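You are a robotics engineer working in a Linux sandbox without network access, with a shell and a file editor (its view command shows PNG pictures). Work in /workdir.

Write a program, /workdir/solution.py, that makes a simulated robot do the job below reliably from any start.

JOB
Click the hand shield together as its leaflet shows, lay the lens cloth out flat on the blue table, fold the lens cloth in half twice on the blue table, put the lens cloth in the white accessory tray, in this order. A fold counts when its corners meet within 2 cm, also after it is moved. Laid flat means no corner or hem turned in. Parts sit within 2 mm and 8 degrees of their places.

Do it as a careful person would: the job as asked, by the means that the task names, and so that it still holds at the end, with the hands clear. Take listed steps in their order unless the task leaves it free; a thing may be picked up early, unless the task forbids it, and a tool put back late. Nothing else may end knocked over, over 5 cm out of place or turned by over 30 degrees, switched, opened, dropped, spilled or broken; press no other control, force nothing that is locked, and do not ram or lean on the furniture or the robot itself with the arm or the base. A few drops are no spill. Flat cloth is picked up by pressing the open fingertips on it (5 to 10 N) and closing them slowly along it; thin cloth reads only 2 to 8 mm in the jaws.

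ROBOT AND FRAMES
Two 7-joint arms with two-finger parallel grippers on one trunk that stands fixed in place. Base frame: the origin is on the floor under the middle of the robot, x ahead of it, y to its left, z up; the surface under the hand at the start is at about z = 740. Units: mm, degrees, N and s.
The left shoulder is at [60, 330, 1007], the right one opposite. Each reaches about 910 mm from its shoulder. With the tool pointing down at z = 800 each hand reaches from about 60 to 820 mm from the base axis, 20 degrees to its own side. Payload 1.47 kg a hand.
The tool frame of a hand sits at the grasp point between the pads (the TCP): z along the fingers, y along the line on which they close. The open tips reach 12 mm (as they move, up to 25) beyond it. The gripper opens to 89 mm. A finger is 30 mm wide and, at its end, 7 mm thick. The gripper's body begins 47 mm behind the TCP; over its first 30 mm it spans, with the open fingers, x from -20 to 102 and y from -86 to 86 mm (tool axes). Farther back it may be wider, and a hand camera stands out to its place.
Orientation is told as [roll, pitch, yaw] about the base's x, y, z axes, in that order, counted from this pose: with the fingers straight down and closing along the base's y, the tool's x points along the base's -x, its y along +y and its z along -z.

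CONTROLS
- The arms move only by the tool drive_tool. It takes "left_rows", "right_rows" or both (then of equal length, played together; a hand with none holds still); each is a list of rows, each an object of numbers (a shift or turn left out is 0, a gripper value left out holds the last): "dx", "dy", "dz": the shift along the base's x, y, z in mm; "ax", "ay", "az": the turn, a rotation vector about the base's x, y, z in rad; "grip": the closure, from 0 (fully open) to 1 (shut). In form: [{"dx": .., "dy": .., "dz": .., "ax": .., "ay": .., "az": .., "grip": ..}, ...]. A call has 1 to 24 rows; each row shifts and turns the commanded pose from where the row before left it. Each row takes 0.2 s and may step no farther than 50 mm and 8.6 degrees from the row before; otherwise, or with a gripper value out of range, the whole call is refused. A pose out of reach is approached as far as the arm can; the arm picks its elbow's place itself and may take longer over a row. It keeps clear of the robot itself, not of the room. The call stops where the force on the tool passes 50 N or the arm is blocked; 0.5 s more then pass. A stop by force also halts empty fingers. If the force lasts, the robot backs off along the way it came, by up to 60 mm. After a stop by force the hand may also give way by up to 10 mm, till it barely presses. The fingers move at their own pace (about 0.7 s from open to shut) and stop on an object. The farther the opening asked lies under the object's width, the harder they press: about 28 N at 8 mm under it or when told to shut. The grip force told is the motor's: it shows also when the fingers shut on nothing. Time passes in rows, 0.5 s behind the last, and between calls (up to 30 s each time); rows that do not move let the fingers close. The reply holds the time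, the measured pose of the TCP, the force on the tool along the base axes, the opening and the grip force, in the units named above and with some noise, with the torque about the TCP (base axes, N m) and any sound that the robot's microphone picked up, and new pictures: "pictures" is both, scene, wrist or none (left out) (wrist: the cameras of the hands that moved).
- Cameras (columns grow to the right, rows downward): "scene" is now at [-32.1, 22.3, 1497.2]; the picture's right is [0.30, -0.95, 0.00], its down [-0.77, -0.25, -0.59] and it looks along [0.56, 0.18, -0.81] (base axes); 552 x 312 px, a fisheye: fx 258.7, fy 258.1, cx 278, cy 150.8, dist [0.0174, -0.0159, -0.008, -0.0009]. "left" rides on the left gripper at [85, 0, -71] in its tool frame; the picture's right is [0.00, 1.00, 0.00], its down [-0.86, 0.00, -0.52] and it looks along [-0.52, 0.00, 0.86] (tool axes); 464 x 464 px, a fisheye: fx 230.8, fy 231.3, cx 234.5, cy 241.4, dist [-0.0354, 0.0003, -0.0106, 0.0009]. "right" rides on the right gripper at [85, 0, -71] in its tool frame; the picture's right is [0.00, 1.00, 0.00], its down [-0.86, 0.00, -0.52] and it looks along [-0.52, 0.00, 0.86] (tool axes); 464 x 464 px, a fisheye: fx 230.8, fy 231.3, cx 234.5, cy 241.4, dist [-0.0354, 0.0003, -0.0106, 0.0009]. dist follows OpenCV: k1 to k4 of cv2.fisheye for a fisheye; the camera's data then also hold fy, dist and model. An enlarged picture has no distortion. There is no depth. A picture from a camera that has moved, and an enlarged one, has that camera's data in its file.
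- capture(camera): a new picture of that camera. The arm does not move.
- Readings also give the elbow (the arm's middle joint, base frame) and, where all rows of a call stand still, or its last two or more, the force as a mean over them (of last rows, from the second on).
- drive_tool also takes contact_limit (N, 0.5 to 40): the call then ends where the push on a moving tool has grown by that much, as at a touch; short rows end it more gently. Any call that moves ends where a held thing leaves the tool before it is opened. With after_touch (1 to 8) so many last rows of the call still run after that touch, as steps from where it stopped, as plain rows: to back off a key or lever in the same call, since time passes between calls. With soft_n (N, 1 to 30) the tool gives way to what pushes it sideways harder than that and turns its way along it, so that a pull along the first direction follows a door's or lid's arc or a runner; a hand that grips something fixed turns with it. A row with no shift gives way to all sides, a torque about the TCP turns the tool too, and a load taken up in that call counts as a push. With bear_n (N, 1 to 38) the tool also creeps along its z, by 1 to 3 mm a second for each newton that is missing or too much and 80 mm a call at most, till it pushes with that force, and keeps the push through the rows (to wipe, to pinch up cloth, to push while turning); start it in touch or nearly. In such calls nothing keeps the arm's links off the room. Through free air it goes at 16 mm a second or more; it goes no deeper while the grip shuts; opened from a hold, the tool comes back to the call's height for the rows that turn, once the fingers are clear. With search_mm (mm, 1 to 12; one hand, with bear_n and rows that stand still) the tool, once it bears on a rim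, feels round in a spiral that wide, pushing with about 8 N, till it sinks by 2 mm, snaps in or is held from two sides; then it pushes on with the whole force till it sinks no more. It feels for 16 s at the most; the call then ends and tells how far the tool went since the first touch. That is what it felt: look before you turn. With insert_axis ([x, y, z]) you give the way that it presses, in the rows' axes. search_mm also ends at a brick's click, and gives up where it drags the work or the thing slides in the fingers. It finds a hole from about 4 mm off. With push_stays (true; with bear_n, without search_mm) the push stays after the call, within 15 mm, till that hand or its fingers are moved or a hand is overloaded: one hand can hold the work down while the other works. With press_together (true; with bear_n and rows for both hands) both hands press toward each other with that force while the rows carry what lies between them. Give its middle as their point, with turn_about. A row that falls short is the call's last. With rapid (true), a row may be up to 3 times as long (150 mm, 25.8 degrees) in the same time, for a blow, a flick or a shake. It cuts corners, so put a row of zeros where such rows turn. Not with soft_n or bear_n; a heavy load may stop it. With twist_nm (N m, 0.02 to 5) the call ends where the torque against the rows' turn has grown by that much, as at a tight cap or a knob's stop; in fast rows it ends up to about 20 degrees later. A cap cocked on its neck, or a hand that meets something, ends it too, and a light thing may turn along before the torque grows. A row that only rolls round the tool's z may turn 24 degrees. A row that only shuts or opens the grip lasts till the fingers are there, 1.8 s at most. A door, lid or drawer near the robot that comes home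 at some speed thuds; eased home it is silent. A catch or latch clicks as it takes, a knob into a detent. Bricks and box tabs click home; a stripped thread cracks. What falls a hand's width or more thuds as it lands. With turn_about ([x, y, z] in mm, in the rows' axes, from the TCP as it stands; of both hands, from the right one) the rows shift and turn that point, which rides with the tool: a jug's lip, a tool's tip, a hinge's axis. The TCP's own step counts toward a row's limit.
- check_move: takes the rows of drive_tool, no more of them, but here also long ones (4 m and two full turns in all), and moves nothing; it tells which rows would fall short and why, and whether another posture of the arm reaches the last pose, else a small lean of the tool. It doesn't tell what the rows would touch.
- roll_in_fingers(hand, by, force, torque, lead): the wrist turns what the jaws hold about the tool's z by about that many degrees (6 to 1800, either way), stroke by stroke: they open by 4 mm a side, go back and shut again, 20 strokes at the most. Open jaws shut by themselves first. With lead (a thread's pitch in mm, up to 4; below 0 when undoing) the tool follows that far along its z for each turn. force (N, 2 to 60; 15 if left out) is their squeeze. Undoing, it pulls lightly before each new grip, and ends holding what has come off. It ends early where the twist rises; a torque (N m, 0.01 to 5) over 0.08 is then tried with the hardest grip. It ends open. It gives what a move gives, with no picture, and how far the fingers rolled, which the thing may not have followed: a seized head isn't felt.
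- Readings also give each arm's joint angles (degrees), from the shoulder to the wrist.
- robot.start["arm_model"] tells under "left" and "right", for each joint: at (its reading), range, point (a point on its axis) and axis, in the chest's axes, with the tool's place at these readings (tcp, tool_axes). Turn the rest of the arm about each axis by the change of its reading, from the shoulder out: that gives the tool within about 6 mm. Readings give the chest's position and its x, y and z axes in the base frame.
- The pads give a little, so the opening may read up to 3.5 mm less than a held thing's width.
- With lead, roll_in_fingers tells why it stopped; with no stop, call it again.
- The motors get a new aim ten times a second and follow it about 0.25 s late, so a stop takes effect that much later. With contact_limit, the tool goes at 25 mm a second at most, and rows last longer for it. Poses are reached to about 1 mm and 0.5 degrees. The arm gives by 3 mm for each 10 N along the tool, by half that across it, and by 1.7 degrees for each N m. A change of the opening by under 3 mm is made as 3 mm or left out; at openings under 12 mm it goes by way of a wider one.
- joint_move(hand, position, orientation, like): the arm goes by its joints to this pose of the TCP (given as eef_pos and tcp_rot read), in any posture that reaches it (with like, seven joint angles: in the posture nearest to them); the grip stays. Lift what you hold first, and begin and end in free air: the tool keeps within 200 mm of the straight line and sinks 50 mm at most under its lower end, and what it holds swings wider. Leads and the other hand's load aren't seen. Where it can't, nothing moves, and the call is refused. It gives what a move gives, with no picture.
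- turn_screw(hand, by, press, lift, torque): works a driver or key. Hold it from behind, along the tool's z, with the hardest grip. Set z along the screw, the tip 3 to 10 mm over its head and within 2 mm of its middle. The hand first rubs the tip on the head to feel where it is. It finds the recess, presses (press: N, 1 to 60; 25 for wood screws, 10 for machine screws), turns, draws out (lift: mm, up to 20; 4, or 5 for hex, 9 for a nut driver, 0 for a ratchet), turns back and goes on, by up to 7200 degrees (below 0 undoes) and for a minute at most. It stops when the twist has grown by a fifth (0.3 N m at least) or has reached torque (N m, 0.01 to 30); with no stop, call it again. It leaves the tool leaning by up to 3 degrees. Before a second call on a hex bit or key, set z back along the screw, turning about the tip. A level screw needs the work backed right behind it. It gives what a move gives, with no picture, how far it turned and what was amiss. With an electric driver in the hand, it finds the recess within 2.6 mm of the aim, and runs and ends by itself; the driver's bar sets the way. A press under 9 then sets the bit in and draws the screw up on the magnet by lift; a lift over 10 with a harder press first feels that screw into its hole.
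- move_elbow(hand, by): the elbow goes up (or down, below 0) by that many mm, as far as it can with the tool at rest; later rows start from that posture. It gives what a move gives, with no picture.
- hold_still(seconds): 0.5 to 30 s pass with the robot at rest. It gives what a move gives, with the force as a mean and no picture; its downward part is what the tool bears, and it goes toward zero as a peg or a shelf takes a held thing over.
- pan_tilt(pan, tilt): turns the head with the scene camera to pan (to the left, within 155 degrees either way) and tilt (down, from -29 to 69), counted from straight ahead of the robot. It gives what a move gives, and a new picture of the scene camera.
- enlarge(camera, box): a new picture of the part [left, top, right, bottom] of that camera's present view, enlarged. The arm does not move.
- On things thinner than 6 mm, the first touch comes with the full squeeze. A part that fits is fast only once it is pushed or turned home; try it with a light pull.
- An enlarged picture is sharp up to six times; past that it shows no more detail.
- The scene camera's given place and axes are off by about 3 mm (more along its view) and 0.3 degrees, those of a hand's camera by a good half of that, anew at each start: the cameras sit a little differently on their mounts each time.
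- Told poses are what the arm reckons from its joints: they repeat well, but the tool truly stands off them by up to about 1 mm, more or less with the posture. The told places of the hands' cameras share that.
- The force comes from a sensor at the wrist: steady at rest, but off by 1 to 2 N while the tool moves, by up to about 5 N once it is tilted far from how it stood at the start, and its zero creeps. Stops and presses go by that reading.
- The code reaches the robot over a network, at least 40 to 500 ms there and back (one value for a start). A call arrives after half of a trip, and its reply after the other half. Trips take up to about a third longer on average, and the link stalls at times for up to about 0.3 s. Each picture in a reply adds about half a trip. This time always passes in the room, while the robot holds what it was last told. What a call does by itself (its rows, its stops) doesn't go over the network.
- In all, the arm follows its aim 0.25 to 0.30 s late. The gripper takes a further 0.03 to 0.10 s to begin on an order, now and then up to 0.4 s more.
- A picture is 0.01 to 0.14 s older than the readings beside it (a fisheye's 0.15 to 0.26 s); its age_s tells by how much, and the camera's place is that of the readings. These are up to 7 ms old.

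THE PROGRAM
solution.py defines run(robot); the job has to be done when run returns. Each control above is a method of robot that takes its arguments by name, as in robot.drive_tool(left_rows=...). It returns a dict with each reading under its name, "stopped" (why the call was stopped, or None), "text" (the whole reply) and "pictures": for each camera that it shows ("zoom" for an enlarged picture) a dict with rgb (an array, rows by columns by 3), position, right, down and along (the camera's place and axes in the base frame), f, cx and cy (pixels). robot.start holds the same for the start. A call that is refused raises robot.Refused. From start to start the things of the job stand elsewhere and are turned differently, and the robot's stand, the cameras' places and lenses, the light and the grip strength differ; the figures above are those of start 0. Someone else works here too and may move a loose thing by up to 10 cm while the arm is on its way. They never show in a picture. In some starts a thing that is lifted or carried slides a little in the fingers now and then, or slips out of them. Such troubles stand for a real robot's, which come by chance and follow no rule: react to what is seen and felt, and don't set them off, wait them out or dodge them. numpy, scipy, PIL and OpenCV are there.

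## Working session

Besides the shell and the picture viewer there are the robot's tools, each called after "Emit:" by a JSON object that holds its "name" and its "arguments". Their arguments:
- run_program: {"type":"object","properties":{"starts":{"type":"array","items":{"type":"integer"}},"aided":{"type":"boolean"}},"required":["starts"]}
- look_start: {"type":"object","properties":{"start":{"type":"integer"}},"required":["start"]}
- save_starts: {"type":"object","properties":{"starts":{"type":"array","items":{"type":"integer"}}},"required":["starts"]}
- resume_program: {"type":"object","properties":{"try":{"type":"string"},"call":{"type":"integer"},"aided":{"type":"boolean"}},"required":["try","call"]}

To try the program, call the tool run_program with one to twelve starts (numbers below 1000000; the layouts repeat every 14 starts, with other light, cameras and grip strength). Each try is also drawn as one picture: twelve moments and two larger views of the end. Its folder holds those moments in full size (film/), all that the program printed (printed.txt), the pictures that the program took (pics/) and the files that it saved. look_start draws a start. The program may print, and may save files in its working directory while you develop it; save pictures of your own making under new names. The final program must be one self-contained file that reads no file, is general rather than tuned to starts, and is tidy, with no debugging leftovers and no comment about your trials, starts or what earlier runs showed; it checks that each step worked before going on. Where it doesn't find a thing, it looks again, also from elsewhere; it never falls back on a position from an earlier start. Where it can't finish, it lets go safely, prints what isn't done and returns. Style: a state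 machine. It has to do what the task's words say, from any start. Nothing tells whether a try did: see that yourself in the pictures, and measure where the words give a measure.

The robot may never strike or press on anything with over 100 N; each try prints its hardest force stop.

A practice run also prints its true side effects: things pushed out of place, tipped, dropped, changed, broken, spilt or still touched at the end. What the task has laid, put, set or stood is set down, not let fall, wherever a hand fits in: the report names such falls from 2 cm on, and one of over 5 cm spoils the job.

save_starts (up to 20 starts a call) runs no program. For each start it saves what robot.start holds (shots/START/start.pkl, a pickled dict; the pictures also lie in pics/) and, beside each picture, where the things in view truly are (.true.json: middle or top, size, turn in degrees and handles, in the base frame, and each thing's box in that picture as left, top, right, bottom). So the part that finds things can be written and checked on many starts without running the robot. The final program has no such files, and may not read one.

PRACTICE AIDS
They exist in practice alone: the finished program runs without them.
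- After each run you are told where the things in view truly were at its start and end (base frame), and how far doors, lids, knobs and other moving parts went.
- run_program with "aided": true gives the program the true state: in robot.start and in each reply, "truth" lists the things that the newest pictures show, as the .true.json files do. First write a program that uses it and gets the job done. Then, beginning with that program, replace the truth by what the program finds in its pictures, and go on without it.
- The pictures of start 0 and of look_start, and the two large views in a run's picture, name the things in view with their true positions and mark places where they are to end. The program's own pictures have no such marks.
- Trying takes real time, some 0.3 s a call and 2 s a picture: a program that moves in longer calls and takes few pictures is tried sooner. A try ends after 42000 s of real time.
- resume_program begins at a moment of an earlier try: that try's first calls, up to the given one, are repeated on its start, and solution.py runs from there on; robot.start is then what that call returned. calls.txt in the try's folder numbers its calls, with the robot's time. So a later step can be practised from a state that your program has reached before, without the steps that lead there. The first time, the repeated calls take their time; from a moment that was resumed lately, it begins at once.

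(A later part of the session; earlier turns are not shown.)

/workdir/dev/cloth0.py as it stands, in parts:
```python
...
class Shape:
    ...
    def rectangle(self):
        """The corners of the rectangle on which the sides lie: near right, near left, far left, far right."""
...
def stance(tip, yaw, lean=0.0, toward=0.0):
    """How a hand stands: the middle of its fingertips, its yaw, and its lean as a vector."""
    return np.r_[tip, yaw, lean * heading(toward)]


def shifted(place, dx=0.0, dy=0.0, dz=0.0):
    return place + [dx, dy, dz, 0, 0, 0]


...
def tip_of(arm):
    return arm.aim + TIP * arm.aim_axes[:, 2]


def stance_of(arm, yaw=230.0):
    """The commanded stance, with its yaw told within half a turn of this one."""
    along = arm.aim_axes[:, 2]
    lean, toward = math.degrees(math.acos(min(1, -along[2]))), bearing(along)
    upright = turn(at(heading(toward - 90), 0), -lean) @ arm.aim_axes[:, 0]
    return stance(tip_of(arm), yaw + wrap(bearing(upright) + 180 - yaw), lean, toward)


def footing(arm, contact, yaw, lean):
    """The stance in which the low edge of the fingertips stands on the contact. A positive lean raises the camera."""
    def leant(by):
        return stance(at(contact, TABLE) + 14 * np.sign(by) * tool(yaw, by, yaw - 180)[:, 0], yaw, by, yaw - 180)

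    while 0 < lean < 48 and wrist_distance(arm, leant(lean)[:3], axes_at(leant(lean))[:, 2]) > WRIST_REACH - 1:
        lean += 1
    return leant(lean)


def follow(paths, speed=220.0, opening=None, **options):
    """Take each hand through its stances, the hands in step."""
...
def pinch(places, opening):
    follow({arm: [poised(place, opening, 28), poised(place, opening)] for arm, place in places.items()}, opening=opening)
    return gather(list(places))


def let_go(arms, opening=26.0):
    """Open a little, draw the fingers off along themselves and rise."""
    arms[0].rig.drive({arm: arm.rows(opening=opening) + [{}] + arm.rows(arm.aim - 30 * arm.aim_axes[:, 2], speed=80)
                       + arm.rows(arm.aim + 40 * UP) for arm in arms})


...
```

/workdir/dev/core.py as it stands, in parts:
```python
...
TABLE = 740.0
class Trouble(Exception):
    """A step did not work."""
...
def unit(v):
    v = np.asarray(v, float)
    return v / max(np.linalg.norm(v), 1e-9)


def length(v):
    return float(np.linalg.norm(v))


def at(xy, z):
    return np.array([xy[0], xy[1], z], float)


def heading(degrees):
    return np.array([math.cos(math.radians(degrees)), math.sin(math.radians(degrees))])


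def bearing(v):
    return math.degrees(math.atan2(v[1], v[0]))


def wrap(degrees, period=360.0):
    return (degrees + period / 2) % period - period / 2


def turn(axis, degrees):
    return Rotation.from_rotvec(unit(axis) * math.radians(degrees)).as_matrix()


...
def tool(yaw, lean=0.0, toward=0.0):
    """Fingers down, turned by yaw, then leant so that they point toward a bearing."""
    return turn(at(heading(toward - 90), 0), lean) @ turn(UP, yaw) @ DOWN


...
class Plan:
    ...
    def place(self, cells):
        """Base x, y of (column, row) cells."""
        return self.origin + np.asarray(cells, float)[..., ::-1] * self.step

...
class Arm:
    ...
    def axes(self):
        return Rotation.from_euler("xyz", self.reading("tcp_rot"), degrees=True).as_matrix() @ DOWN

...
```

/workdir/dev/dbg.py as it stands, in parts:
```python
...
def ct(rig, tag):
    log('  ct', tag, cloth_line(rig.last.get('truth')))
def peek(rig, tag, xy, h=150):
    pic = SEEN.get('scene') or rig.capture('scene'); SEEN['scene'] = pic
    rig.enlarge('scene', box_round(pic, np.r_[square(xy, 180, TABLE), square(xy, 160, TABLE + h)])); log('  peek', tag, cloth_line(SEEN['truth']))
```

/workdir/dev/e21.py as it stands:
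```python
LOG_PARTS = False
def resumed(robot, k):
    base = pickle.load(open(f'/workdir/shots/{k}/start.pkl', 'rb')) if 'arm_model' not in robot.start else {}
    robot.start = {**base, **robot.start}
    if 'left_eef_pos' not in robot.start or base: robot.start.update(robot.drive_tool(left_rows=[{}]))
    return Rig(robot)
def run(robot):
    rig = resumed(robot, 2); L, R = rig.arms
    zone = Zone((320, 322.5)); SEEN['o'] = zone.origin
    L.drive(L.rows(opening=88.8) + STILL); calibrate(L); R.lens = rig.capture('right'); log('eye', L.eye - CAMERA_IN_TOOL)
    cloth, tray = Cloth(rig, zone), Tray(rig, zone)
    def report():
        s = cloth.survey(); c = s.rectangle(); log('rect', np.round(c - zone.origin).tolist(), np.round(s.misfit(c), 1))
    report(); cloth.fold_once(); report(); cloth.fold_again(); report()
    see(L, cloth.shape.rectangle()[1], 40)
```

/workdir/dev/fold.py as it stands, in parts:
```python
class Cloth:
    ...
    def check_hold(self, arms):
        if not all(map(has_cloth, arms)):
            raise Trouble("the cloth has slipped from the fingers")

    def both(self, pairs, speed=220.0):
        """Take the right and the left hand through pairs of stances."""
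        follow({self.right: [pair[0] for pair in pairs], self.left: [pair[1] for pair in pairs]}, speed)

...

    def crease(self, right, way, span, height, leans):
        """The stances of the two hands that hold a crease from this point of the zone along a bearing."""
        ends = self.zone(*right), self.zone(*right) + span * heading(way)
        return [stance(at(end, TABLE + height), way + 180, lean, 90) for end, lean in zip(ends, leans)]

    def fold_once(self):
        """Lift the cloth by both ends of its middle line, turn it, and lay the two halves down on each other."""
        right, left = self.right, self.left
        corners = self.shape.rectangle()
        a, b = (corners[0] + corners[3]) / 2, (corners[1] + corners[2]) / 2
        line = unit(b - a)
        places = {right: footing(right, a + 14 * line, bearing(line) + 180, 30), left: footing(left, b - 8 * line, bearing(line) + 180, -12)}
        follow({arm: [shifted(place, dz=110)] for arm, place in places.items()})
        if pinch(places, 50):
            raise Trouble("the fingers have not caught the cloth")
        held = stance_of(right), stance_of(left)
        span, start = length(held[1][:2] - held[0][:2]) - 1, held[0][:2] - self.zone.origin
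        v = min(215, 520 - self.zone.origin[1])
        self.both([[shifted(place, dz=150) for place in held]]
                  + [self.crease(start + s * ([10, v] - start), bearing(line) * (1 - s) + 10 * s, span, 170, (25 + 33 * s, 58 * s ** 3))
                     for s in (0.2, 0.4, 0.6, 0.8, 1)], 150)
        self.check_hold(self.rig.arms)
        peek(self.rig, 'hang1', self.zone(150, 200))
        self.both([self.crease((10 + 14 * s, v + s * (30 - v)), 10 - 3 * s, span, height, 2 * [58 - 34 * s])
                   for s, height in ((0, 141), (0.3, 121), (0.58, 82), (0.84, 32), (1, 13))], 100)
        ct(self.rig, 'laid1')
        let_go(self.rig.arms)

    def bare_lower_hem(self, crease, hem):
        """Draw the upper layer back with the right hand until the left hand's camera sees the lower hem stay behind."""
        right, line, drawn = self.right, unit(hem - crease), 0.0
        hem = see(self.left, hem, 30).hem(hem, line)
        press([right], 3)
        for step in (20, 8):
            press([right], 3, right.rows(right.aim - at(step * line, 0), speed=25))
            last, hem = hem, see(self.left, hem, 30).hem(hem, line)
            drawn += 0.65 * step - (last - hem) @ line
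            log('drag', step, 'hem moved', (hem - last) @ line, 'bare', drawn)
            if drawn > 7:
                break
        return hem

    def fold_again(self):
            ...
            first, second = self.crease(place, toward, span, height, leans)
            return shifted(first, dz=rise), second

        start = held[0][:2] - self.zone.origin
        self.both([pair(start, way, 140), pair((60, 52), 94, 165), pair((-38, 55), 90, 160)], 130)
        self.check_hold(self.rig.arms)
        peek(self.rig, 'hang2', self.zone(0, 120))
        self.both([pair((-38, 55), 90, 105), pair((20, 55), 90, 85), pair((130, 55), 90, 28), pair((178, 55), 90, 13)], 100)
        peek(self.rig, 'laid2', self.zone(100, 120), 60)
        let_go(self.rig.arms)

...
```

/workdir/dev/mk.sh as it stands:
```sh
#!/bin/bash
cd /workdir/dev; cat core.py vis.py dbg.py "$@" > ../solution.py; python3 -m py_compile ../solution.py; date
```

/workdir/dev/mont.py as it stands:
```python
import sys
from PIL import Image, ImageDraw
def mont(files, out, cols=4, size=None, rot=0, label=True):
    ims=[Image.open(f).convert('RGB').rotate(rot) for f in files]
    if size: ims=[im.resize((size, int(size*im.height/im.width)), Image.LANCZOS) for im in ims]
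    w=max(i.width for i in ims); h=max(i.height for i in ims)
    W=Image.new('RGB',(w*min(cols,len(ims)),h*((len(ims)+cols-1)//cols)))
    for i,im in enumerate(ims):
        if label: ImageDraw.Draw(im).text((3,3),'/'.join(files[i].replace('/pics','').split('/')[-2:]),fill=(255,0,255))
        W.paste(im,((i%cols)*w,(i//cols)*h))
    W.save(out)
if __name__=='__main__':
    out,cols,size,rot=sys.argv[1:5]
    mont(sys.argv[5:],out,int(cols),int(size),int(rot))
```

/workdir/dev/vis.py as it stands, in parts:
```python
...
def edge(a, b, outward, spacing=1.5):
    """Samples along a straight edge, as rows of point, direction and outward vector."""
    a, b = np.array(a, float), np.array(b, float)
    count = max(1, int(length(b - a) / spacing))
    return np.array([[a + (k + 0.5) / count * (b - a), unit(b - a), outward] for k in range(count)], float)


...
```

View /workdir/pics/m.png

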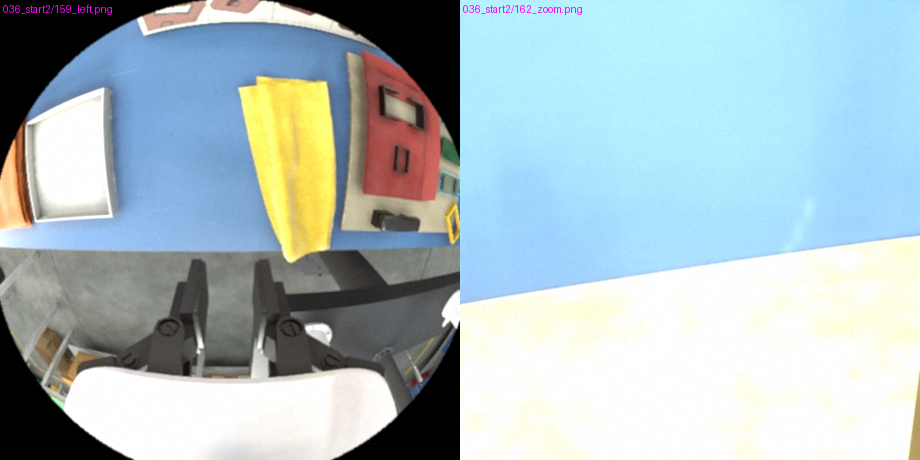

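```bash
cd /workdir; grep -B3 -A3 hang1 runs/036_start2/log.txt | cut -c1-330; grep -B2 hang1 runs/033_start2/log.txt runs/035_start2/log.txt runs/034_start2/log.txt| cut -c1-350; ls runs/033_start2/pics | grep zoom.png; python3 dev/mont.py pics/m.png 2 640 0 runs/036_start2/pics/153_zoom.png runs/033_start2/pics/153_zoom.png; cat dev/t20.py dev/fake.py dev/clear.py
```

```text
t200.9 l [464.9,628.1,768.1] [-0.1,-11.6,-85.3] F[-1.7,-0.6,11.3] T[0.06,0.17,0.02] w4.5/3.4 J[-18,30,-22,112,27,49,35] r [487.3,358.0,769.2] [0.7,42.2,-85.3] F[0.5,-0.1,7.3] T[0.09,-0.01,-0.02] w3.6/5.0 J[31,78,46,55,-20,26,-45]  
t202.5 l [463.9,626.2,774.3] [-0.3,-11.7,-85.3] F[0.0,0.6,0.3] T[-0.12,0.01,0.03] w2.0/28.0 J[-18,29,-22,113,26,50,36] r [486.4,357.6,774.7] [-0.3,41.8,-85.9] F[0.2,-0.8,0.9] T[0.02,0.03,-0.02] w2.0/28.2 J[31,78,46,55,-19,27,-45]  
t207.9 l [573.8,541.7,923.4] [-57.6,8.0,-174.4] F[-1.4,-0.9,-0.7] T[0.13,-0.02,-0.01] w2.0/27.2 J[19,21,-26,113,-59,60,42] r [329.3,498.0,921.6] [-61.8,10.6,-176.1] F[2.0,-1.0,1.1] T[-0.1,0.01,0.05] w2.0/27.8 J[54,68,35,56,3,3,37]  
  peek hang1 cloth [[282,224,58],[273,228,54],[-6,162,57],[0,164,57]] top 182 open 0.13 pairs 10 6 | 286 288 all 294
t212.7 l [589.0,372.2,775.8] [-23.7,2.7,-173.7] F[-1.2,-0.3,0.4] T[0.06,0.03,0.03] w2.0/27.8 J[12,29,-9,112,-28,43,32] r [343.5,342.1,775.6] [-23.4,2.9,-173.3] F[1.3,-0.4,1.0] T[0.06,-0.05,-0.04] w2.0/28.1 J[55,52,14,80,0,26,54]  
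  ct laid1 cloth [[285,156,1],[264,184,1],[11,90,0],[4,76,1]] top 30 open 0.39 pairs 35 15 | 269 292 all 292
t215.3 l [589.6,359.9,843.6] [-23.7,2.7,-173.7] F[0.0,-0.6,-0.3] T[0.11,-0.01,0.01] w26.0/0.0 J[13,22,-8,111,-26,52,29] r [344.3,329.5,841.0] [-23.4,2.8,-173.3] F[-0.2,-0.4,0.4] T[0.02,-0.02,-0.02] w26.0/0.1 J[53,43,15,84,0,31,54]  
runs/033_start2/log.txt-t198.6 l [464.5,626.6,775.0] [-0.4,-11.7,-85.4] F[0.0,0.2,0.1] T[-0.04,0.01,0.02] w2.0/28.1 J[-18,29,-22,113,26,50,36] r [485.9,351.3,775.1] [0.0,39.8,-85.9] F[0.1,-0.8,1.0] T[-0.01,0.0,-0.02] w1.7/28.1 J[30,76,44,57,-20,28,-43]  
runs/033_start2/log.txt-t203.2 l [577.8,566.8,929.2] [-11.5,2.4,-168.3] F[0.2,0.2,-0.1] T[-0.04,0.04,0.05] w2.0/28.3 J[-7,18,-14,102,-7,56,-5] r [328.5,498.3,917.7] [-60.6,13.6,-176.0] F[0.7,-1.4,1.1] T[-0.09,0.03,0.07] w1.7/27.9 J[55,68,31,56,0,2,40]  
runs/033_start2/log.txt:  peek hang1 cloth [[292,238,36],[283,244,37],[3,168,35],[10,166,26]] top 180 open 0.12 pairs 10 11 | 290 291 all 297
--
runs/035_start2/log.txt-t201.9 l [464.5,625.8,774.2] [0.0,-11.8,-85.5] F[0.1,0.3,0.2] T[-0.06,0.03,0.02] w2.5/5.9 J[-18,29,-22,113,27,49,35] r [486.1,350.8,775.4] [0.1,40.0,-85.9] F[0.2,-1.2,0.4] T[0.07,0.01,-0.02] w1.1/28.0 J[30,76,45,57,-20,28,-43]  
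runs/035_start2/log.txt-t207.9 l [579.1,543.3,924.1] [-57.7,8.5,-174.4] F[-0.2,-0.9,-1.0] T[0.18,-0.02,-0.01] w2.5/5.6 J[20,22,-26,112,-59,60,42] r [329.5,498.9,921.4] [-62.5,10.0,-176.0] F[1.0,-1.3,1.2] T[-0.1,0.03,0.08] w0.3/27.8 J[53,69,36,55,2,3,37]  
runs/035_start2/log.txt:  peek hang1 cloth [[296,220,46],[289,236,56],[4,180,38],[9,174,25]] top 177 open 0.14 pairs 20 15 | 291 291 all 294
139_zoom.png
140_zoom.png
152_zoom.png
161_zoom.png
165_zoom.png
168_zoom.png
174_zoom.png
178_zoom.png
180_zoom.png
202_zoom.png
204_zoom.png
207_zoom.png
213_zoom.png
from fake import *
class Sh:
    def __init__(s, c): s.c = np.array(c, float)
    def rectangle(s): return s.c
    def hem(s, p, w): return p - 2 * w
S.see = lambda *a: Sh([])
for k in map(int, sys.argv[1:]):
    f, rig, C = make(k); z = C.zone; print('==== layout', k)
    rig.right.park(); C.clear_right(); S.look_over(rig.left, z(170, 195), 350)
    C.shape = Sh([z(15, 40), z(15, 333), z(308, 333), z(308, 40)]); C.fold_once(); C.clear_right(); S.look_over(rig.left, z(170, 195), 350)
    print('-- fold 2'); C.shape = Sh([z(16, 12), z(-4, 160), z(286, 200), z(306, 52)]); C.fold_again(); C.clear_right(); S.look_over(rig.left, z(170, 195), 350)
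    print('-- tray'); T = S.Tray(rig, z); T.pose = level(z(265, 400), 740, -20); T.slide_to(T.aside)
    print('-- carry'); C.shape = Sh([z(48, 42), z(48, 190), z(196, 190), z(196, 42)]); C.draw_into(T.aside); T.slide_to(level(z(265, 460), 740, 20))
import sys, pickle; sys.path.insert(0,'/workdir'); sys.path.insert(0,'/workdir/dev')
import numpy as np, solution as S, clear
from core import *
S.log = lambda *a: None; S.peek = lambda *a, **k: None; S.ct = S.peek; S.Arm.look = S.peek; S.Rig.note = S._note
class Fake:
    """Kinematic stand-in: reports reach, joint margins and clearance between the arms."""
    class Refused(Exception): pass
    def __init__(self, k, grip=4.2):
        self.start = pickle.load(open(f'/workdir/shots/{k}/start.pkl', 'rb')); self.s = dict(self.start); self.grip = grip
        self.m = {h: Kinematics(self.start['arm_model'][h], np.array(self.start['chest position']), self.start['chest axes']) for h in ('left', 'right')}
        self.J = {h: np.radians(self.start[h + '_joint angles']) for h in self.m}; self.pose = {h: self.m[h].forward(self.J[h])[:2] for h in self.m}; self.t = 0; self.quiet = False
    def reply(self):
        for h in self.m:
            self.s[h + '_eef_pos'] = list(self.pose[h][0]); self.s[h + '_tcp_rot'] = angles_of(self.pose[h][1]); self.s[h + '_joint angles'] = list(np.degrees(self.J[h]))
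        return dict(self.s, stopped=None, text='')
    def joint_move(self, hand, position, orientation, like=None):
        R = Rotation.from_euler('xyz', orientation, degrees=True).as_matrix() @ DOWN
        self.pose[hand] = np.array(position), R; self.J[hand] = self.m[hand].posture(*self.pose[hand]); self.t += 3
        print('  joint_move', hand, np.round(position)); return self.reply()
    def drive_tool(self, left_rows=None, right_rows=None, **o):
        rows = {h: r for h, r in (('left', left_rows), ('right', right_rows)) if r}; worst = {h: 999 for h in rows}; g = (999,); low = {h: 999 for h in rows}
        for i in range(len(next(iter(rows.values())))):
            self.t += .2
            for h, r in rows.items():
                r = r[i]; d = np.array([r.get(k, 0) for k in ('dx', 'dy', 'dz', 'ax', 'ay', 'az')], float)
                assert length(d[:3]) <= 50 and length(d[3:]) <= .1501, d
                P, R = self.pose[h]; self.pose[h] = P + d[:3], Rotation.from_rotvec(d[3:]).as_matrix() @ R
                if 'grip' in r: self.s[h + '_grip_width'] = max(self.grip, 88.8 * (1 - r['grip']))
                seed = self.J[h].copy(); seed[2] *= .7; j = self.m[h].solve(*self.pose[h], seed)
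                if j is None: worst[h] = -999
                else: self.J[h] = j; worst[h] = min(worst[h], self.m[h].margin(j))
            g = min(g, clear.gap(self.m['left'], self.J['left'], self.m['right'], self.J['right']) + (str(np.round(self.pose['right'][0] - self.o).astype(int)),))
        if 'bear_n' in o:
            for h in rows:
                P, R = self.pose[h]; self.pose[h] = P - UP * (P[2] + 25 * R[2, 2] - 13 * abs(R[2, 0]) - 740), R
        self.t += .7
        if not self.quiet and 'bear_n' not in o: print('  t%.0f' % self.t, ' '.join('%s %s lean %d margin %d J%s' % (h[0], np.round(self.pose[h][0] + 25 * self.pose[h][1][:, 2] - self.o).astype(int), np.degrees(np.arccos(min(1, -self.pose[h][1][2, 2]))), worst[h], np.degrees(self.J[h])[[2, 4, 5, 6]].astype(int)) for h in rows), 'gap', g)
        return self.reply()
ZONES = {0: (320, 322.5), 1: (370, 172.5), 7: (370, 122.5)}
def make(k):
    f = Fake(k); f.o = np.r_[ZONES[k], 740]; rig = S.Rig(f); rig.note(f.reply()); rig.left.sync(); rig.right.sync()
    return f, rig, S.Cloth(rig, S.Zone(ZONES[k]))
import sys, pickle, re, glob
sys.path.insert(0,'/workdir/dev')
from core import *
def spheres(model, joints):
    p, r, pts, ax = model.forward(np.array(joints))
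    out = []
    def cap(a, b, rad, name):
        for s in np.linspace(0, 1, max(2, int(length(b - a) / 25) + 1)): out.append((*(a + s * (b - a)), rad, name))
    cap(pts[1], pts[2], 58, 0); cap(pts[2], pts[3], 60, 1)
    cap(pts[3] - 40 * ax[3], pts[3] + 40 * ax[3], 55, 1)
    u = ax[4] * np.sign((pts[4] - pts[3]) @ ax[4]); k = pts[4] - 342.5 * u
    cap(pts[3], k + 60 * u, 55, 2); cap(k + 60 * u, pts[4], 48, 2)
    cap(pts[4] - 30 * ax[5], pts[4] + 30 * ax[5], 48, 3)
    z = r[:, 2]
    cap(pts[6] - 110 * z, pts[6] + 60 * z, 45, 4)
    for x in (0, 40, 82):
        for y in ((-66, -33, 0, 33, 66) if x == 0 else (-15, 15)):
            out.append((*(p + r @ [x, y, -67]), 20, 5)); out.append((*(p + r @ [x, y, -90]), 20, 5))
    cap(p - 40 * z, p + 10 * z, 16, 6)
    return np.array(out)
def gap(ml, jl, mr, jr):
    a, b = spheres(ml, jl), spheres(mr, jr)
    d = np.linalg.norm(a[:, None, :3] - b[None, :, :3], axis=2) - a[:, None, 3] - b[None, :, 3]
    i, j = np.unravel_index(np.argmin(d), d.shape)
    return round(d[i, j]), int(a[i, 4]), int(b[j, 4])
class Rb: pass
def rig_for(k, cls=Rig):
    r = Rb(); r.start = pickle.load(open(f'/workdir/shots/{k}/start.pkl', 'rb')); return cls(r)
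if __name__ == '__main__':
    for d in sys.argv[1:]:
        k = int(d.split('start')[1]); rig = rig_for(k % 14); J = {'l': rig.left.joints, 'r': rig.right.joints}; lo = []
        for line in open(f'/workdir/runs/{d}/log.txt'):
            m = re.findall(r' ([lr]) \[.*?J\[([-0-9,]*)\]', line)
            for h, j in m: J[h] = np.radians([int(v) for v in j.split(',')])
            if m:
                g = gap(rig.left.model, J['l'], rig.right.model, J['r'])
                flag = 'BLOCK' if 'blocked' in line else 'FORCE' if 'passed its limit' in line else 'SHORT' if 'reach' in line or 'robot itself' in line else ''
                if g[0] < 25 or flag: lo.append((line.split()[0], g, flag))
        print(d, lo[:8])Traceback (most recent call last):
  File "/workdir/dev/mont.py", line 14, in <module>
    mont(sys.argv[5:],out,int(cols),int(size),int(rot))
    ~~~~^^^^^^^^^^^^^^^^^^^^^^^^^^^^^^^^^^^^^^^^^^^^^^^
  File "/workdir/dev/mont.py", line 4, in mont
    ims=[Image.open(f).convert('RGB').rotate(rot) for f in files]
         ~~~~~~~~~~^^^
    fp = builtins.open(filename, "rb")
FileNotFoundError: [Errno 2] No such file or directory: 'runs/033_start2/pics/153_zoom.png'
```

```bash
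cd /workdir; python3 dev/mont.py pics/m.png 2 640 0 runs/036_start2/pics/153_zoom.png runs/033_start2/pics/152_zoom.png
```

```text
(no output)
```

View /workdir/pics/m.png

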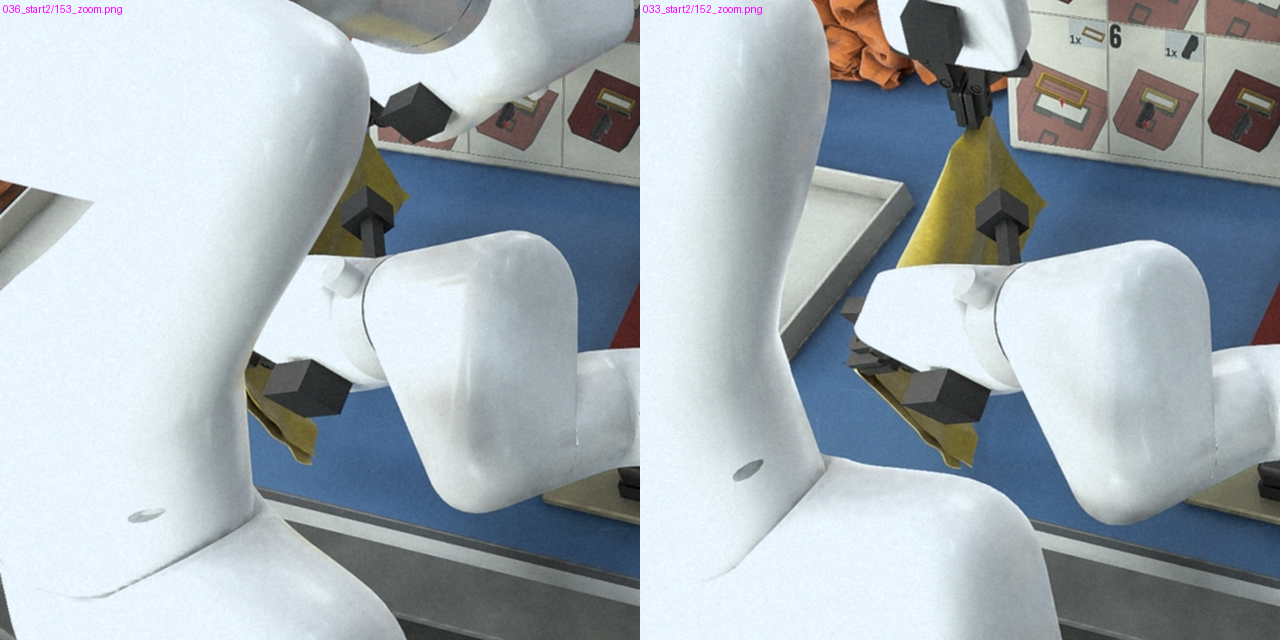

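```bash
cd /workdir
python3 - <<'E'
import re
p='/workdir/dev/cloth0.py'; s=open(p).read()
old=s[s.index('def stance_of(arm'):s.index('def footing(')]
new='''def stance_from(tip, axes, yaw):
    """The stance with these axes, its yaw told within half a turn of this one."""
    lean, toward = math.degrees(math.acos(min(1, -axes[2, 2]))), bearing(axes[:, 2])
    upright = turn(at(heading(toward - 90), 0), -lean) @ axes[:, 0]
    return stance(tip, yaw + wrap(bearing(upright) + 180 - yaw), lean, toward)


def stance_of(arm, yaw=230.0):
    return stance_from(tip_of(arm), arm.aim_axes, yaw)


'''
open(p,'w').write(s.replace(old,new))
p='/workdir/dev/fold.py'; s=open(p).read()
old=s[s.index('    def crease(self'):s.index('    def bare_lower_hem')]
new='''    def crease(self, grip, u, v, height, way=90.0, pitch=None, roll=0.0):
        """The stances of the two hands that hold a crease from this point of the zone along a bearing."""
        span, pitches = grip
        return [stance_from(at(self.zone(u, v) + far * heading(way), TABLE + height + 14 * math.sin(math.radians(abs(lean)))),
                            turn(at(heading(way), 0), roll) @ tool(way + 180, lean, way), way + 180)
                for far, lean in ((0, pitch or pitches[0]), (span, pitches[1]))]

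    def hang(self, way, v):
        """Lift the crease and lower the two halves beyond the front edge. Tells the hands' distance and their leans."""
        held = stance_of(self.right), stance_of(self.left)
        grip = length(held[1][:2] - held[0][:2]), [place[4:] @ heading(way) for place in held]
        self.both([[shifted(place, dz=135) for place in held], self.crease(grip, 60, v, 160), self.crease(grip, -48, v, 155)], 140)
        self.check_hold(self.rig.arms)
        peek(self.rig, 'hang', self.zone(0, 150))
        self.both([self.crease(grip, -48, v, 85), self.crease(grip, 15, v, 68)], 110)
        return grip

    def fold_once(self):
        """Lift the cloth by both ends of its middle line, draw the halves over the front edge and swing them round."""
        right, left = self.right, self.left
        corners = self.shape.rectangle()
        a, b = (corners[0] + corners[3]) / 2 - [3, 0], (corners[1] + corners[2]) / 2 - [3, 0]
        line = unit(b - a)
        way = bearing(line)
        places = {right: footing(right, a + 14 * line, way + 180, 30), left: footing(left, b - 8 * line, way + 180, -12)}
        follow({arm: [shifted(place, dz=110)] for arm, place in places.items()})
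        if pinch(places, 50):
            raise Trouble("the fingers have not caught the cloth")
        grip = self.hang(way, 95)
        self.both([self.crease(grip, *step) for step in (
            (55, 95, 45, 84), (70, 95, 28, 70), (72, 95, 20, 55, 40), (66, 90, 16, 42, 36, 10))], 130)
        peek(self.rig, 'swing', self.zone(100, 200), 60)
        self.both([self.crease(grip, *step) for step in (
            (55, 80, 14, 30, 31, 18), (40, 60, 12, 17, 25, 20), (30, 32, 10, 7, 20, 20))], 130)
        ct(self.rig, 'laid1')
        let_go(self.rig.arms)

'''
s=s.replace(old,new)
old=s[s.index("        held = stance_of(right), stance_of(left)\n        span, rise"):s.index("        peek(self.rig, 'laid2'")]
new='''        grip = self.hang(way, 55)
        self.both([self.crease(grip, 130, 55, 26), self.crease(grip, 178, 55, 11)], 110)
'''
s=s.replace(old,new)
open(p,'w').write(s)
E
dev/mk.sh cloth0.py tray.py fold.py e21.py; cd dev; python3 t20.py 0 1 7 2>&1 | grep -v '^  t.* lean 0' | awk '/====/{p=1} /-- tray/{p=0} p' | cut -c1-200
```

```text
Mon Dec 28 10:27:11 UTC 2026
==== layout 0
  joint_move right [ 330. -480. 1020.]
  t11 l [104 195 246] lean 5 margin 23 J[ -8   0  63 -27] gap (382, 1, 1, '[  10 -802  280]')
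  t16 l [158 311 113] lean 11 margin 52 J[-3 11 63 43] r [158  64 120] lean 43 margin 36 J[  9  32  31 -60] gap (210, 4, 5, '[158  47 138]')
  t17 l [158 311   5] lean 11 margin 72 J[-1 13 49 41] r [158  66  12] lean 43 margin 32 J[ 10  37  25 -68] gap (207, 3, 5, '[158  49  30]')
  t19 l [158 311   3] lean 11 margin 72 J[ 0 12 48 41] r [158  66   9] lean 43 margin 32 J[  7  42  26 -70] gap (208, 3, 5, '[158  49  27]')
  t20 l [158 311  15] lean 11 margin 72 J[ 0 12 50 41] r [158  66  21] lean 43 margin 32 J[  5  44  27 -70] gap (208, 3, 5, '[158  49  33]')
Traceback (most recent call last):
  File "/workdir/dev/t20.py", line 10, in <module>
    C.shape = Sh([z(15, 40), z(15, 333), z(308, 333), z(308, 40)]); C.fold_once(); C.clear_right(); S.look_over(rig.left, z(170, 195), 350)
                                                                    ~~~~~~~~~~~^^
  File "/workdir/solution.py", line 1072, in fold_once
    raise Trouble("the fingers have not caught the cloth")
solution.Trouble: the fingers have not caught the cloth
```

```bash
cd /workdir/dev; sed -i "s/if 'grip' in r: self.s\[h + '_grip_width'\] = /if 'grip' in r: self.s[h + '_grasp_force'] = 28; self.s[h + '_grip_width'] = /" fake.py; python3 t20.py 0 1 7 2>&1 | awk '/====/{p=1} /-- tray/{p=0} p' | cut -c1-200
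```

```text
==== layout 0
  t1 r [ 141 -367  240] lean 0 margin 30 J[   7    0   69 -144] gap (305, 5, 5, '[ 141 -367  265]')
  joint_move right [ 330. -480. 1020.]
  t5 r [  10 -802  255] lean 0 margin 42 J[  0   0  75 -29] gap (377, 1, 1, '[  10 -802  280]')
  t11 l [104 195 246] lean 5 margin 23 J[ -8   0  63 -27] gap (382, 1, 1, '[  10 -802  280]')
  t16 l [158 311 113] lean 11 margin 52 J[-3 11 63 43] r [158  64 120] lean 43 margin 36 J[  9  32  31 -60] gap (210, 4, 5, '[158  47 138]')
  t17 l [158 311   5] lean 11 margin 72 J[-1 13 49 41] r [158  66  12] lean 43 margin 32 J[ 10  37  25 -68] gap (207, 3, 5, '[158  49  30]')
  t19 l [158 311   3] lean 11 margin 72 J[ 0 12 48 41] r [158  66   9] lean 43 margin 32 J[  7  42  26 -70] gap (208, 3, 5, '[158  49  27]')
  t20 l [158 311  15] lean 11 margin 72 J[ 0 12 50 41] r [158  66  21] lean 43 margin 32 J[  5  44  27 -70] gap (208, 3, 5, '[158  49  33]')
  t24 l [-48 340 158] lean 11 margin 55 J[-6  6 67 26] r [-48  95 165] lean 43 margin 34 J[ -1  41  17 -51] gap (69, 0, 5, '[-48  78 183]')
  t26 l [ 15 340  71] lean 11 margin 49 J[ 0  8 53 30] r [15 95 78] lean 43 margin 55 J[  4  47  15 -64] gap (63, 0, 3, '[-48  78 113]')
  t29 l [248 254  19] lean 15 margin 58 J[ 3 -8 67 23] r [66 90 24] lean 37 margin 46 J[-28  36  16  11] gap (92, 0, 3, '[57 78 44]')
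  t31 l [273  62  13] lean 23 margin 60 J[  4 -22  65  23] r [30 32 15] lean 27 margin 48 J[-26  24  20  53] gap (76, 0, 4, '[22 23 37]')
  t33 l [281  53  80] lean 23 margin 67 J[  2 -19  73  20] r [21 21 81] lean 27 margin 62 J[-23  12  23  61] gap (49, 0, 4, '[ 13  12 103]')
  t36 r [  10 -230  250] lean 0 margin 66 J[-3  0 71 12] gap (33, 1, 4, '[ 13 -13 137]')
  t39 l [104 195 246] lean 5 margin 51 J[ -6   0  63 -28] gap (126, 1, 4, '[  10 -230  275]')
-- fold 2
  t42 l [139 194  46] lean 2 margin 45 J[ 1 -5 35 78] r [156  71  13] lean 50 margin 31 J[ 16  47  26 -88] gap (69, 4, 5, '[158  51 101]')
  t47 l [140 184   3] lean 2 margin 44 J[ 1 -6 28 80] gap (82, 4, 5, '[160  32  26]')
  t49 l [140 184   1] lean 2 margin 44 J[ 0 -6 27 80] r [158  51  10] lean 50 margin 36 J[  4  66  30 -98] gap (82, 4, 5, '[160  32  26]')
  t50 l [140 184  13] lean 2 margin 44 J[ 0 -6 29 80] r [158  51  22] lean 50 margin 37 J[  3  67  31 -98] gap (82, 4, 5, '[160  32  32]')
  t53 l [-48 190 156] lean 2 margin 22 J[-6 -7 58 56] r [-48  55 166] lean 50 margin 39 J[  5  75  10 -87] gap (76, 0, 5, '[-48  36 182]')
  t55 l [ 15 190  69] lean 2 margin 15 J[ 0 -4 35 61] r [15 55 79] lean 50 margin 65 J[   2   89   15 -105] gap (80, 0, 5, '[-48  36 164]')
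  t58 l [178 190  12] lean 2 margin 26 J[ 2 -6 31 73] r [178  55  22] lean 50 margin 34 J[ -4  74  30 -92] gap (82, 4, 5, '[111  36  60]')
  t60 l [178 188  82] lean 2 margin 52 J[ 1 -4 42 72] r [178  32  81] lean 50 margin 34 J[ -3  71  31 -92] gap (82, 4, 5, '[178  36  38]')
  t63 r [  10 -230  250] lean 0 margin 54 J[-8  0 71 11] gap (114, 3, 5, '[178 -12 131]')
  t66 l [104 195 246] lean 5 margin 49 J[ -4   1  63 -29] gap (193, 1, 4, '[  10 -230  275]')
==== layout 1
  t6 r [ -40 -652  255] lean 0 margin 39 J[ -4  -2  75 -26] gap (329, 5, 5, '[  64 -333  286]')
  t6 l [172 154 241] lean 0 margin 26 J[ -80  -41   84 -148] gap (528, 0, 0, '[ -40 -652  280]')
  joint_move left [ 471.  368. 1011.]
  t11 l [104 195 246] lean 6 margin 52 J[ 0  0 62 -5] gap (433, 1, 1, '[ -40 -652  280]')
  t15 l [158 311 113] lean 12 margin 52 J[-3 14 57 58] r [158  66 117] lean 29 margin 38 J[ 10  22  38 -60] gap (180, 4, 5, '[159  54 139]')
  t16 l [158 311   5] lean 12 margin 63 J[ 0 17 42 54] r [158  67   9] lean 29 margin 57 J[  9  27  29 -68] gap (178, 4, 5, '[159  55  31]')
  t19 l [158 311   3] lean 12 margin 62 J[ 0 16 42 54] r [158  67   7] lean 29 margin 56 J[  6  32  30 -70] gap (178, 4, 5, '[159  55  28]')
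  t20 l [158 311  15] lean 12 margin 62 J[ 0 16 43 55] r [158  67  19] lean 29 margin 57 J[  5  33  31 -70] gap (178, 4, 5, '[159  55  34]')
  t23 l [-48 339 158] lean 12 margin 37 J[-5  7 64 45] r [-48  95 162] lean 29 margin 54 J[  0  28  27 -48] gap (147, 0, 5, '[-48  82 184]')
  t25 l [ 15 339  71] lean 12 margin 31 J[ 0 13 47 45] r [15 95 75] lean 29 margin 70 J[  3  36  22 -62] gap (150, 0, 5, '[-48  82 166]')
  t28 l [247 253  19] lean 15 margin 43 J[ 3 -3 69 36] r [66 90 24] lean 37 margin 74 J[ -6  54  -2 -27] gap (161, 0, 3, '[57 78 44]')
  t31 l [272  62  13] lean 23 margin 44 J[  3 -16  79  30] r [30 32 15] lean 27 margin 67 J[-23  50   6  17] gap (83, 1, 4, '[22 23 37]')
  t32 l [279  53  80] lean 23 margin 36 J[  1 -14  88  28] r [21 21 81] lean 27 margin 61 J[-31  34  11  30] gap (50, 1, 4, '[ 13  12 103]')
  t35 r [  10 -230  250] lean 0 margin 48 J[-12  -2  70  -2] gap (59, 1, 4, '[ 13 -13 137]')
  t38 l [104 195 246] lean 6 margin 52 J[-3  0 62 -4] gap (161, 3, 5, '[  10 -230  275]')
-- fold 2
  t42 l [139 194  46] lean 2 margin 49 J[ 1 -5 37 98] r [156  71  13] lean 46 margin 58 J[   9   63   34 -108] gap (67, 4, 5, '[158  51 137]')
  t46 l [140 184   3] lean 2 margin 48 J[  0  -6  30 100] gap (75, 4, 5, '[161  33  27]')
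  t48 l [140 184   1] lean 2 margin 48 J[  0  -6  30 100] r [158  51  10] lean 46 margin 60 J[   2   70   38 -112] gap (75, 4, 5, '[161  33  27]')
  t49 l [140 184  13] lean 2 margin 48 J[  0  -5  32 100] r [158  51  22] lean 46 margin 61 J[   1   70   39 -111] gap (75, 4, 5, '[161  33  33]')
  t53 l [-48 189 156] lean 2 margin 21 J[ 0 -4 61 87] r [-48  55 165] lean 46 margin 59 J[   5   81   18 -101] gap (74, 4, 5, '[ 85  36 184]')
  t55 l [ 15 189  69] lean 2 margin 14 J[ 0 -4 37 89] r [15 55 78] lean 46 margin 54 J[   0   93   24 -118] gap (74, 4, 5, '[-48  37 112]')
  t57 l [178 189  12] lean 2 margin 27 J[ 0 -5 34 91] r [178  55  21] lean 46 margin 57 J[  -4   77   36 -109] gap (75, 4, 5, '[111  37  60]')
  t59 l [178 188  82] lean 2 margin 56 J[ 0 -4 44 90] r [178  33  82] lean 46 margin 60 J[  -3   72   38 -105] gap (75, 4, 5, '[178  37  38]')
  t62 r [  10 -230  250] lean 0 margin 48 J[-1  0 70 -4] gap (118, 4, 5, '[178 -10 132]')
  t66 l [104 195 246] lean 5 margin 51 J[-2  0 62 -5] gap (240, 3, 5, '[  10 -230  275]')
==== layout 7
  t6 r [ -40 -603  255] lean 0 margin 40 J[ -5  -2  75 -26] gap (165, 5, 5, '[  60 -296  321]')
  t11 l [104 195 246] lean 5 margin 28 J[ 2  0 62  1] gap (433, 1, 1, '[ -40 -602  280]')
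  t15 l [158 311 113] lean 11 margin 51 J[-3 14 54 63] r [159  66 117] lean 29 margin 38 J[ 10  27  36 -67] gap (180, 4, 5, '[158  54 139]')
  t16 l [158 311   5] lean 11 margin 58 J[ 0 18 39 58] r [159  67   9] lean 29 margin 68 J[ 10  33  26 -76] gap (178, 4, 5, '[158  55  31]')
  t19 l [158 311   3] lean 11 margin 58 J[ 0 18 39 58] r [159  67   7] lean 29 margin 67 J[  6  37  27 -79] gap (178, 4, 5, '[158  55  28]')
  t20 l [158 311  15] lean 11 margin 58 J[ 0 17 40 59] r [159  67  19] lean 29 margin 67 J[  5  38  29 -79] gap (178, 4, 5, '[158  55  34]')
  t23 l [-48 339 158] lean 11 margin 31 J[-5  8 64 52] r [-48  95 162] lean 29 margin 62 J[  2  32  25 -54] gap (175, 0, 5, '[-48  82 184]')
  t25 l [ 15 339  71] lean 11 margin 25 J[ 0 14 45 51] r [15 95 75] lean 29 margin 61 J[  3  43  21 -71] gap (178, 0, 5, '[-48  82 166]')
  t28 l [247 253  19] lean 15 margin 38 J[ 2 -2 68 40] r [66 90 24] lean 37 margin 71 J[ 10  70 -10 -51] gap (173, 0, 3, '[57 78 44]')
  t31 l [272  62  13] lean 23 margin 36 J[  3 -14  83  33] r [30 32 15] lean 27 margin 60 J[-19  61   2   3] gap (91, 1, 4, '[22 23 37]')
  t33 l [279  53  80] lean 23 margin 26 J[  1 -12  93  30] r [21 21 81] lean 27 margin 52 J[-34  40   8  22] gap (65, 1, 4, '[ 13  12 103]')
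  t35 r [  10 -230  250] lean 0 margin 41 J[-16  -5  70  -5] gap (75, 1, 4, '[ 13 -13 137]')
  t38 l [104 195 246] lean 5 margin 50 J[-2 -1 62  2] gap (166, 3, 5, '[  10 -230  275]')
-- fold 2
  t42 l [139 194  46] lean 2 margin 49 J[  1  -5  37 104] r [156  71  13] lean 46 margin 55 J[   6   68   37 -115] gap (67, 4, 5, '[158  51 137]')
  t46 l [140 184   3] lean 2 margin 48 J[  0  -6  31 106] gap (75, 4, 5, '[161  33  27]')
  t48 l [140 184   1] lean 2 margin 48 J[  0  -5  30 106] r [158  51  10] lean 46 margin 55 J[   1   73   40 -119] gap (75, 4, 5, '[161  33  27]')
  t49 l [140 184  13] lean 2 margin 48 J[  0  -5  32 106] r [158  51  22] lean 46 margin 56 J[   0   72   41 -118] gap (75, 4, 5, '[161  33  33]')
  t53 l [-48 189 156] lean 2 margin 21 J[ 0 -2 61 97] r [-48  55 165] lean 46 margin 50 J[   5   84   21 -106] gap (74, 4, 5, '[ 85  36 184]')
  t55 l [ 15 189  69] lean 2 margin 14 J[ 0 -4 38 98] r [15 55 78] lean 46 margin 48 J[   0   95   27 -124] gap (75, 4, 5, '[ -6  37 101]')
  t57 l [178 189  12] lean 2 margin 27 J[ 0 -5 34 97] r [178  55  21] lean 46 margin 51 J[  -3   80   37 -116] gap (75, 4, 5, '[111  37  60]')
  t59 l [178 188  82] lean 2 margin 56 J[ 0 -4 45 96] r [178  33  82] lean 46 margin 58 J[  -3   74   39 -111] gap (75, 4, 5, '[178  37  38]')
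  t62 r [  10 -230  250] lean 0 margin 42 J[  1   0  70 -10] gap (118, 4, 5, '[178 -10 132]')
  t66 l [104 195 246] lean 5 margin 51 J[-2 -1 62  2] gap (248, 3, 5, '[  10 -230  275]')
```

```bash
cd /workdir; python3 - <<'E'
p='/workdir/dev/fold.py'; s=open(p).read()
s=s.replace("way=90.0, pitch=None, roll=0.0","way=90.0, pitch=90.0, roll=0.0").replace("(0, pitch or pitches[0])","(0, min(pitch, pitches[0]))")
s=s.replace("(55, 80, 14, 30, 31, 18), (40, 60, 12, 17, 25, 20), (30, 32, 10, 7, 20, 20)","(55, 80, 14, 30, 30, 18), (40, 60, 12, 17, 20, 22), (30, 32, 10, 7, 12, 22)")
open(p,'w').write(s)
E
dev/mk.sh cloth0.py tray.py fold.py e21.py; cd dev; python3 t20.py 0 2>&1 | sed -n 10,16p | cut -c1-200
```

```text
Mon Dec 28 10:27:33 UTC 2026
  t24 l [-48 340 158] lean 11 margin 55 J[-6  6 67 26] r [-48  95 165] lean 43 margin 34 J[ -1  41  17 -51] gap (69, 0, 5, '[-48  78 183]')
  t26 l [ 15 340  71] lean 11 margin 49 J[ 0  8 53 30] r [15 95 78] lean 43 margin 55 J[  4  47  15 -64] gap (63, 0, 3, '[-48  78 113]')
  t29 l [248 254  19] lean 15 margin 58 J[ 3 -8 67 23] r [66 90 24] lean 37 margin 46 J[-28  36  16  11] gap (92, 0, 3, '[57 78 44]')
  t31 l [273  62  13] lean 24 margin 60 J[  4 -23  66  25] r [30 32 13] lean 24 margin 47 J[-17  28  23  44] gap (83, 0, 3, '[34 49 39]')
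  t33 l [281  52  80] lean 24 margin 66 J[  2 -20  74  22] r [25 20 80] lean 24 margin 60 J[-14  19  27  50] gap (51, 1, 4, '[ 21  11 103]')
  t36 r [  10 -230  250] lean 0 margin 66 J[-3  0 71 12] gap (31, 1, 4, '[ 21 -14 138]')
  t39 l [104 195 246] lean 5 margin 51 J[ -7   0  63 -28] gap (123, 1, 4, '[  10 -230  275]')
```

Emit:
{"name": "resume_program", "arguments": {"try": "013_start2", "call": 110, "aided": true}}

```text
start 2: the program crashed; ended at 261 s after 50 calls; force stops 0; side effects: hs tray was pushed out of place; picture: runs/037_start2/film.png
truly, at the start (base frame, mm): clear cover glass middle [640.0, 12.0, 759.0], turned -90.0 degrees; dark green filter glass middle [560.0, 12.0, 759.0], turned -90.0 degrees; clear cover glass middle [480.0, 12.0, 759.0], turned -90.0 degrees; yellow glass retainer middle [383.0, -55.0, 756.0], turned 46.0 degrees; black shield grip middle [384.0, 205.0, 771.0], turned 0.0 degrees; lens cloth middle [461.0, 463.0, 760.0], its own corners [[434.0, 566.0, 741.0], [471.0, 438.0, 741.0], [422.0, 347.0, 741.0], [493.0, 382.0, 770.0]], 21% lying open; blue table top [670.0, 490.0, 740.0], turned -90.0 degrees; white accessory tray top [500.0, 763.0, 744.0], turned -86.0 degrees; short kitting board middle [520.0, 130.0, 749.0], turned -90.0 degrees; hand shield middle [554.0, 208.0, 766.0], turned -90.0 degrees
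truly, at the end (base frame, mm): clear cover glass middle [640.0, 12.0, 759.0], turned -90.0 degrees; dark green filter glass middle [560.0, 12.0, 759.0], turned -90.0 degrees; clear cover glass middle [480.0, 12.0, 759.0], turned -90.0 degrees; yellow glass retainer middle [383.0, -55.0, 756.0], turned 46.0 degrees; black shield grip middle [384.0, 205.0, 771.0], turned 0.0 degrees; lens cloth middle [424.0, 392.0, 745.0], its own corners [[300.0, 352.0, 744.0], [377.0, 487.0, 742.0], [392.0, 496.0, 741.0], [310.0, 338.0, 746.0]], 34% lying open; blue table top [670.0, 490.0, 740.0], turned -90.0 degrees; white accessory tray top [500.0, 825.0, 744.0], turned -90.0 degrees; short kitting board middle [520.0, 130.0, 749.0], turned -90.0 degrees; hand shield middle [554.0, 208.0, 766.0], turned -90.0 degrees; white accessory tray middle [500.0, 825.0, 755.0], turned -90.0 degrees; shield leaflet middle [815.0, 456.0, 873.0], turned -87.0 degrees
Traceback (most recent call last):
  File "solution.py", line 1157, in run
    see(L, cloth.shape.rectangle()[1], 40)
    ~~~^^^^^^^^^^^^^^^^^^^^^^^^^^^^^^^^^^^
  File "solution.py", line 934, in see
    return Shape(Plan(pic, point, half + 10, TABLE + 2, 0.5 if half < 80 else 1.0))
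  File "solution.py", line 735, in __init__
    raise Trouble("the cloth is not in view")
<run_path>.Trouble: the cloth is not in view
```

```bash
cd /workdir; grep -v '^t[0-9]' runs/037_start2/log.txt; ls runs/037_start2/pics/*.png | xargs -n1 basename | tr '\n' ' '
```

```text
eye [ 0.35512794  1.17297982 -3.15725749]
  pic 001_survey cloth [[291,334,6],[0,312,1],[21,18,1],[313,38,1]] top 7 open 1.00 pairs 291 292 | 294 296 all 415
rect [[18.0, 15.0], [-5.0, 309.0], [291.0, 332.0], [314.0, 38.0]] [5.6 1.6 2.8]
  peek hang cloth [[-32,362,27],[-37,370,41],[-38,74,39],[-20,70,30]] top 173 open 0.13 pairs 16 20 | 296 292 all 300
  peek swing cloth [[179,358,1],[193,358,3],[-24,156,0],[-30,146,-5]] top 33 open 0.45 pairs 14 12 | 296 297 all 307
  ct laid1 cloth [[273,190,1],[284,180,4],[-9,142,1],[-17,136,1]] top 26 open 0.45 pairs 15 10 | 295 294 all 304
  pic 002_survey cloth [[272,190,1],[283,180,4],[-8,142,1],[-17,138,1]] top 22 open 0.48 pairs 15 9 | 293 293 all 302
rect [[-4.0, 5.0], [-22.0, 146.0], [281.0, 185.0], [299.0, 44.0]] [8.6 5.1 6.5]
  pic 003_bare_lower_hem cloth [[272,190,1],[283,180,4],[-8,142,1],[-17,138,1]] top 24 open 0.48 pairs 15 9 | 293 293 all 302
  pic 004_bare_lower_hem cloth [[272,184,1],[282,174,4],[-5,138,1],[-14,132,1]] top 23 open 0.48 pairs 14 10 | 289 290 all 298
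drag 20 hem moved 1.5155796085003554 bare 14.515579608500355
  pic 005_fold_again cloth [[272,184,1],[282,174,4],[-5,138,1],[-14,132,1]] top 23 open 0.48 pairs 14 10 | 289 290 all 298
GRIP 8.7 6.7
  pic 006_fold_again cloth [[260,174,1],[266,166,4],[16,144,1],[5,136,1]] top 28 open 0.42 pairs 10 13 | 250 257 all 262
  pic 007_fold_again cloth [[260,174,1],[266,166,4],[15,144,1],[5,136,1]] top 28 open 0.42 pairs 10 12 | 251 257 all 262
  peek hang cloth [[4,22,2],[-42,150,22],[-42,160,37],[-61,2,-33]] top 174 open 0.12 pairs 137 173 | 18 76 all 173
  peek laid2 cloth [[-20,30,4],[57,164,3],[73,172,1],[-10,16,5]] top 41 open 0.31 pairs 154 176 | 18 17 all 176
  pic 008_survey cloth [[-20,30,4],[57,164,2],[72,174,1],[-10,16,6]] top 40 open 0.34 pairs 154 178 | 18 17 all 178
rect [[-5.0, -9.0], [0.0, 173.0], [205.0, 167.0], [199.0, -16.0]] [56.9 55.8 22.7]
  pic 009_run cloth [[-20,30,4],[57,164,2],[72,174,1],[-10,16,6]] top 40 open 0.34 pairs 154 178 | 18 17 all 178
136_left.png 138_left.png 139_zoom.png 140_zoom.png 141_right.png 143_left.png 152_scene.png 153_zoom.png 156_zoom.png 162_left.png 165_zoom.png 170_zoom.png 173_zoom.png 178_zoom.png 179_right.png 182_zoom.png 185_zoom.png 190_left.png 192_zoom.png 
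```

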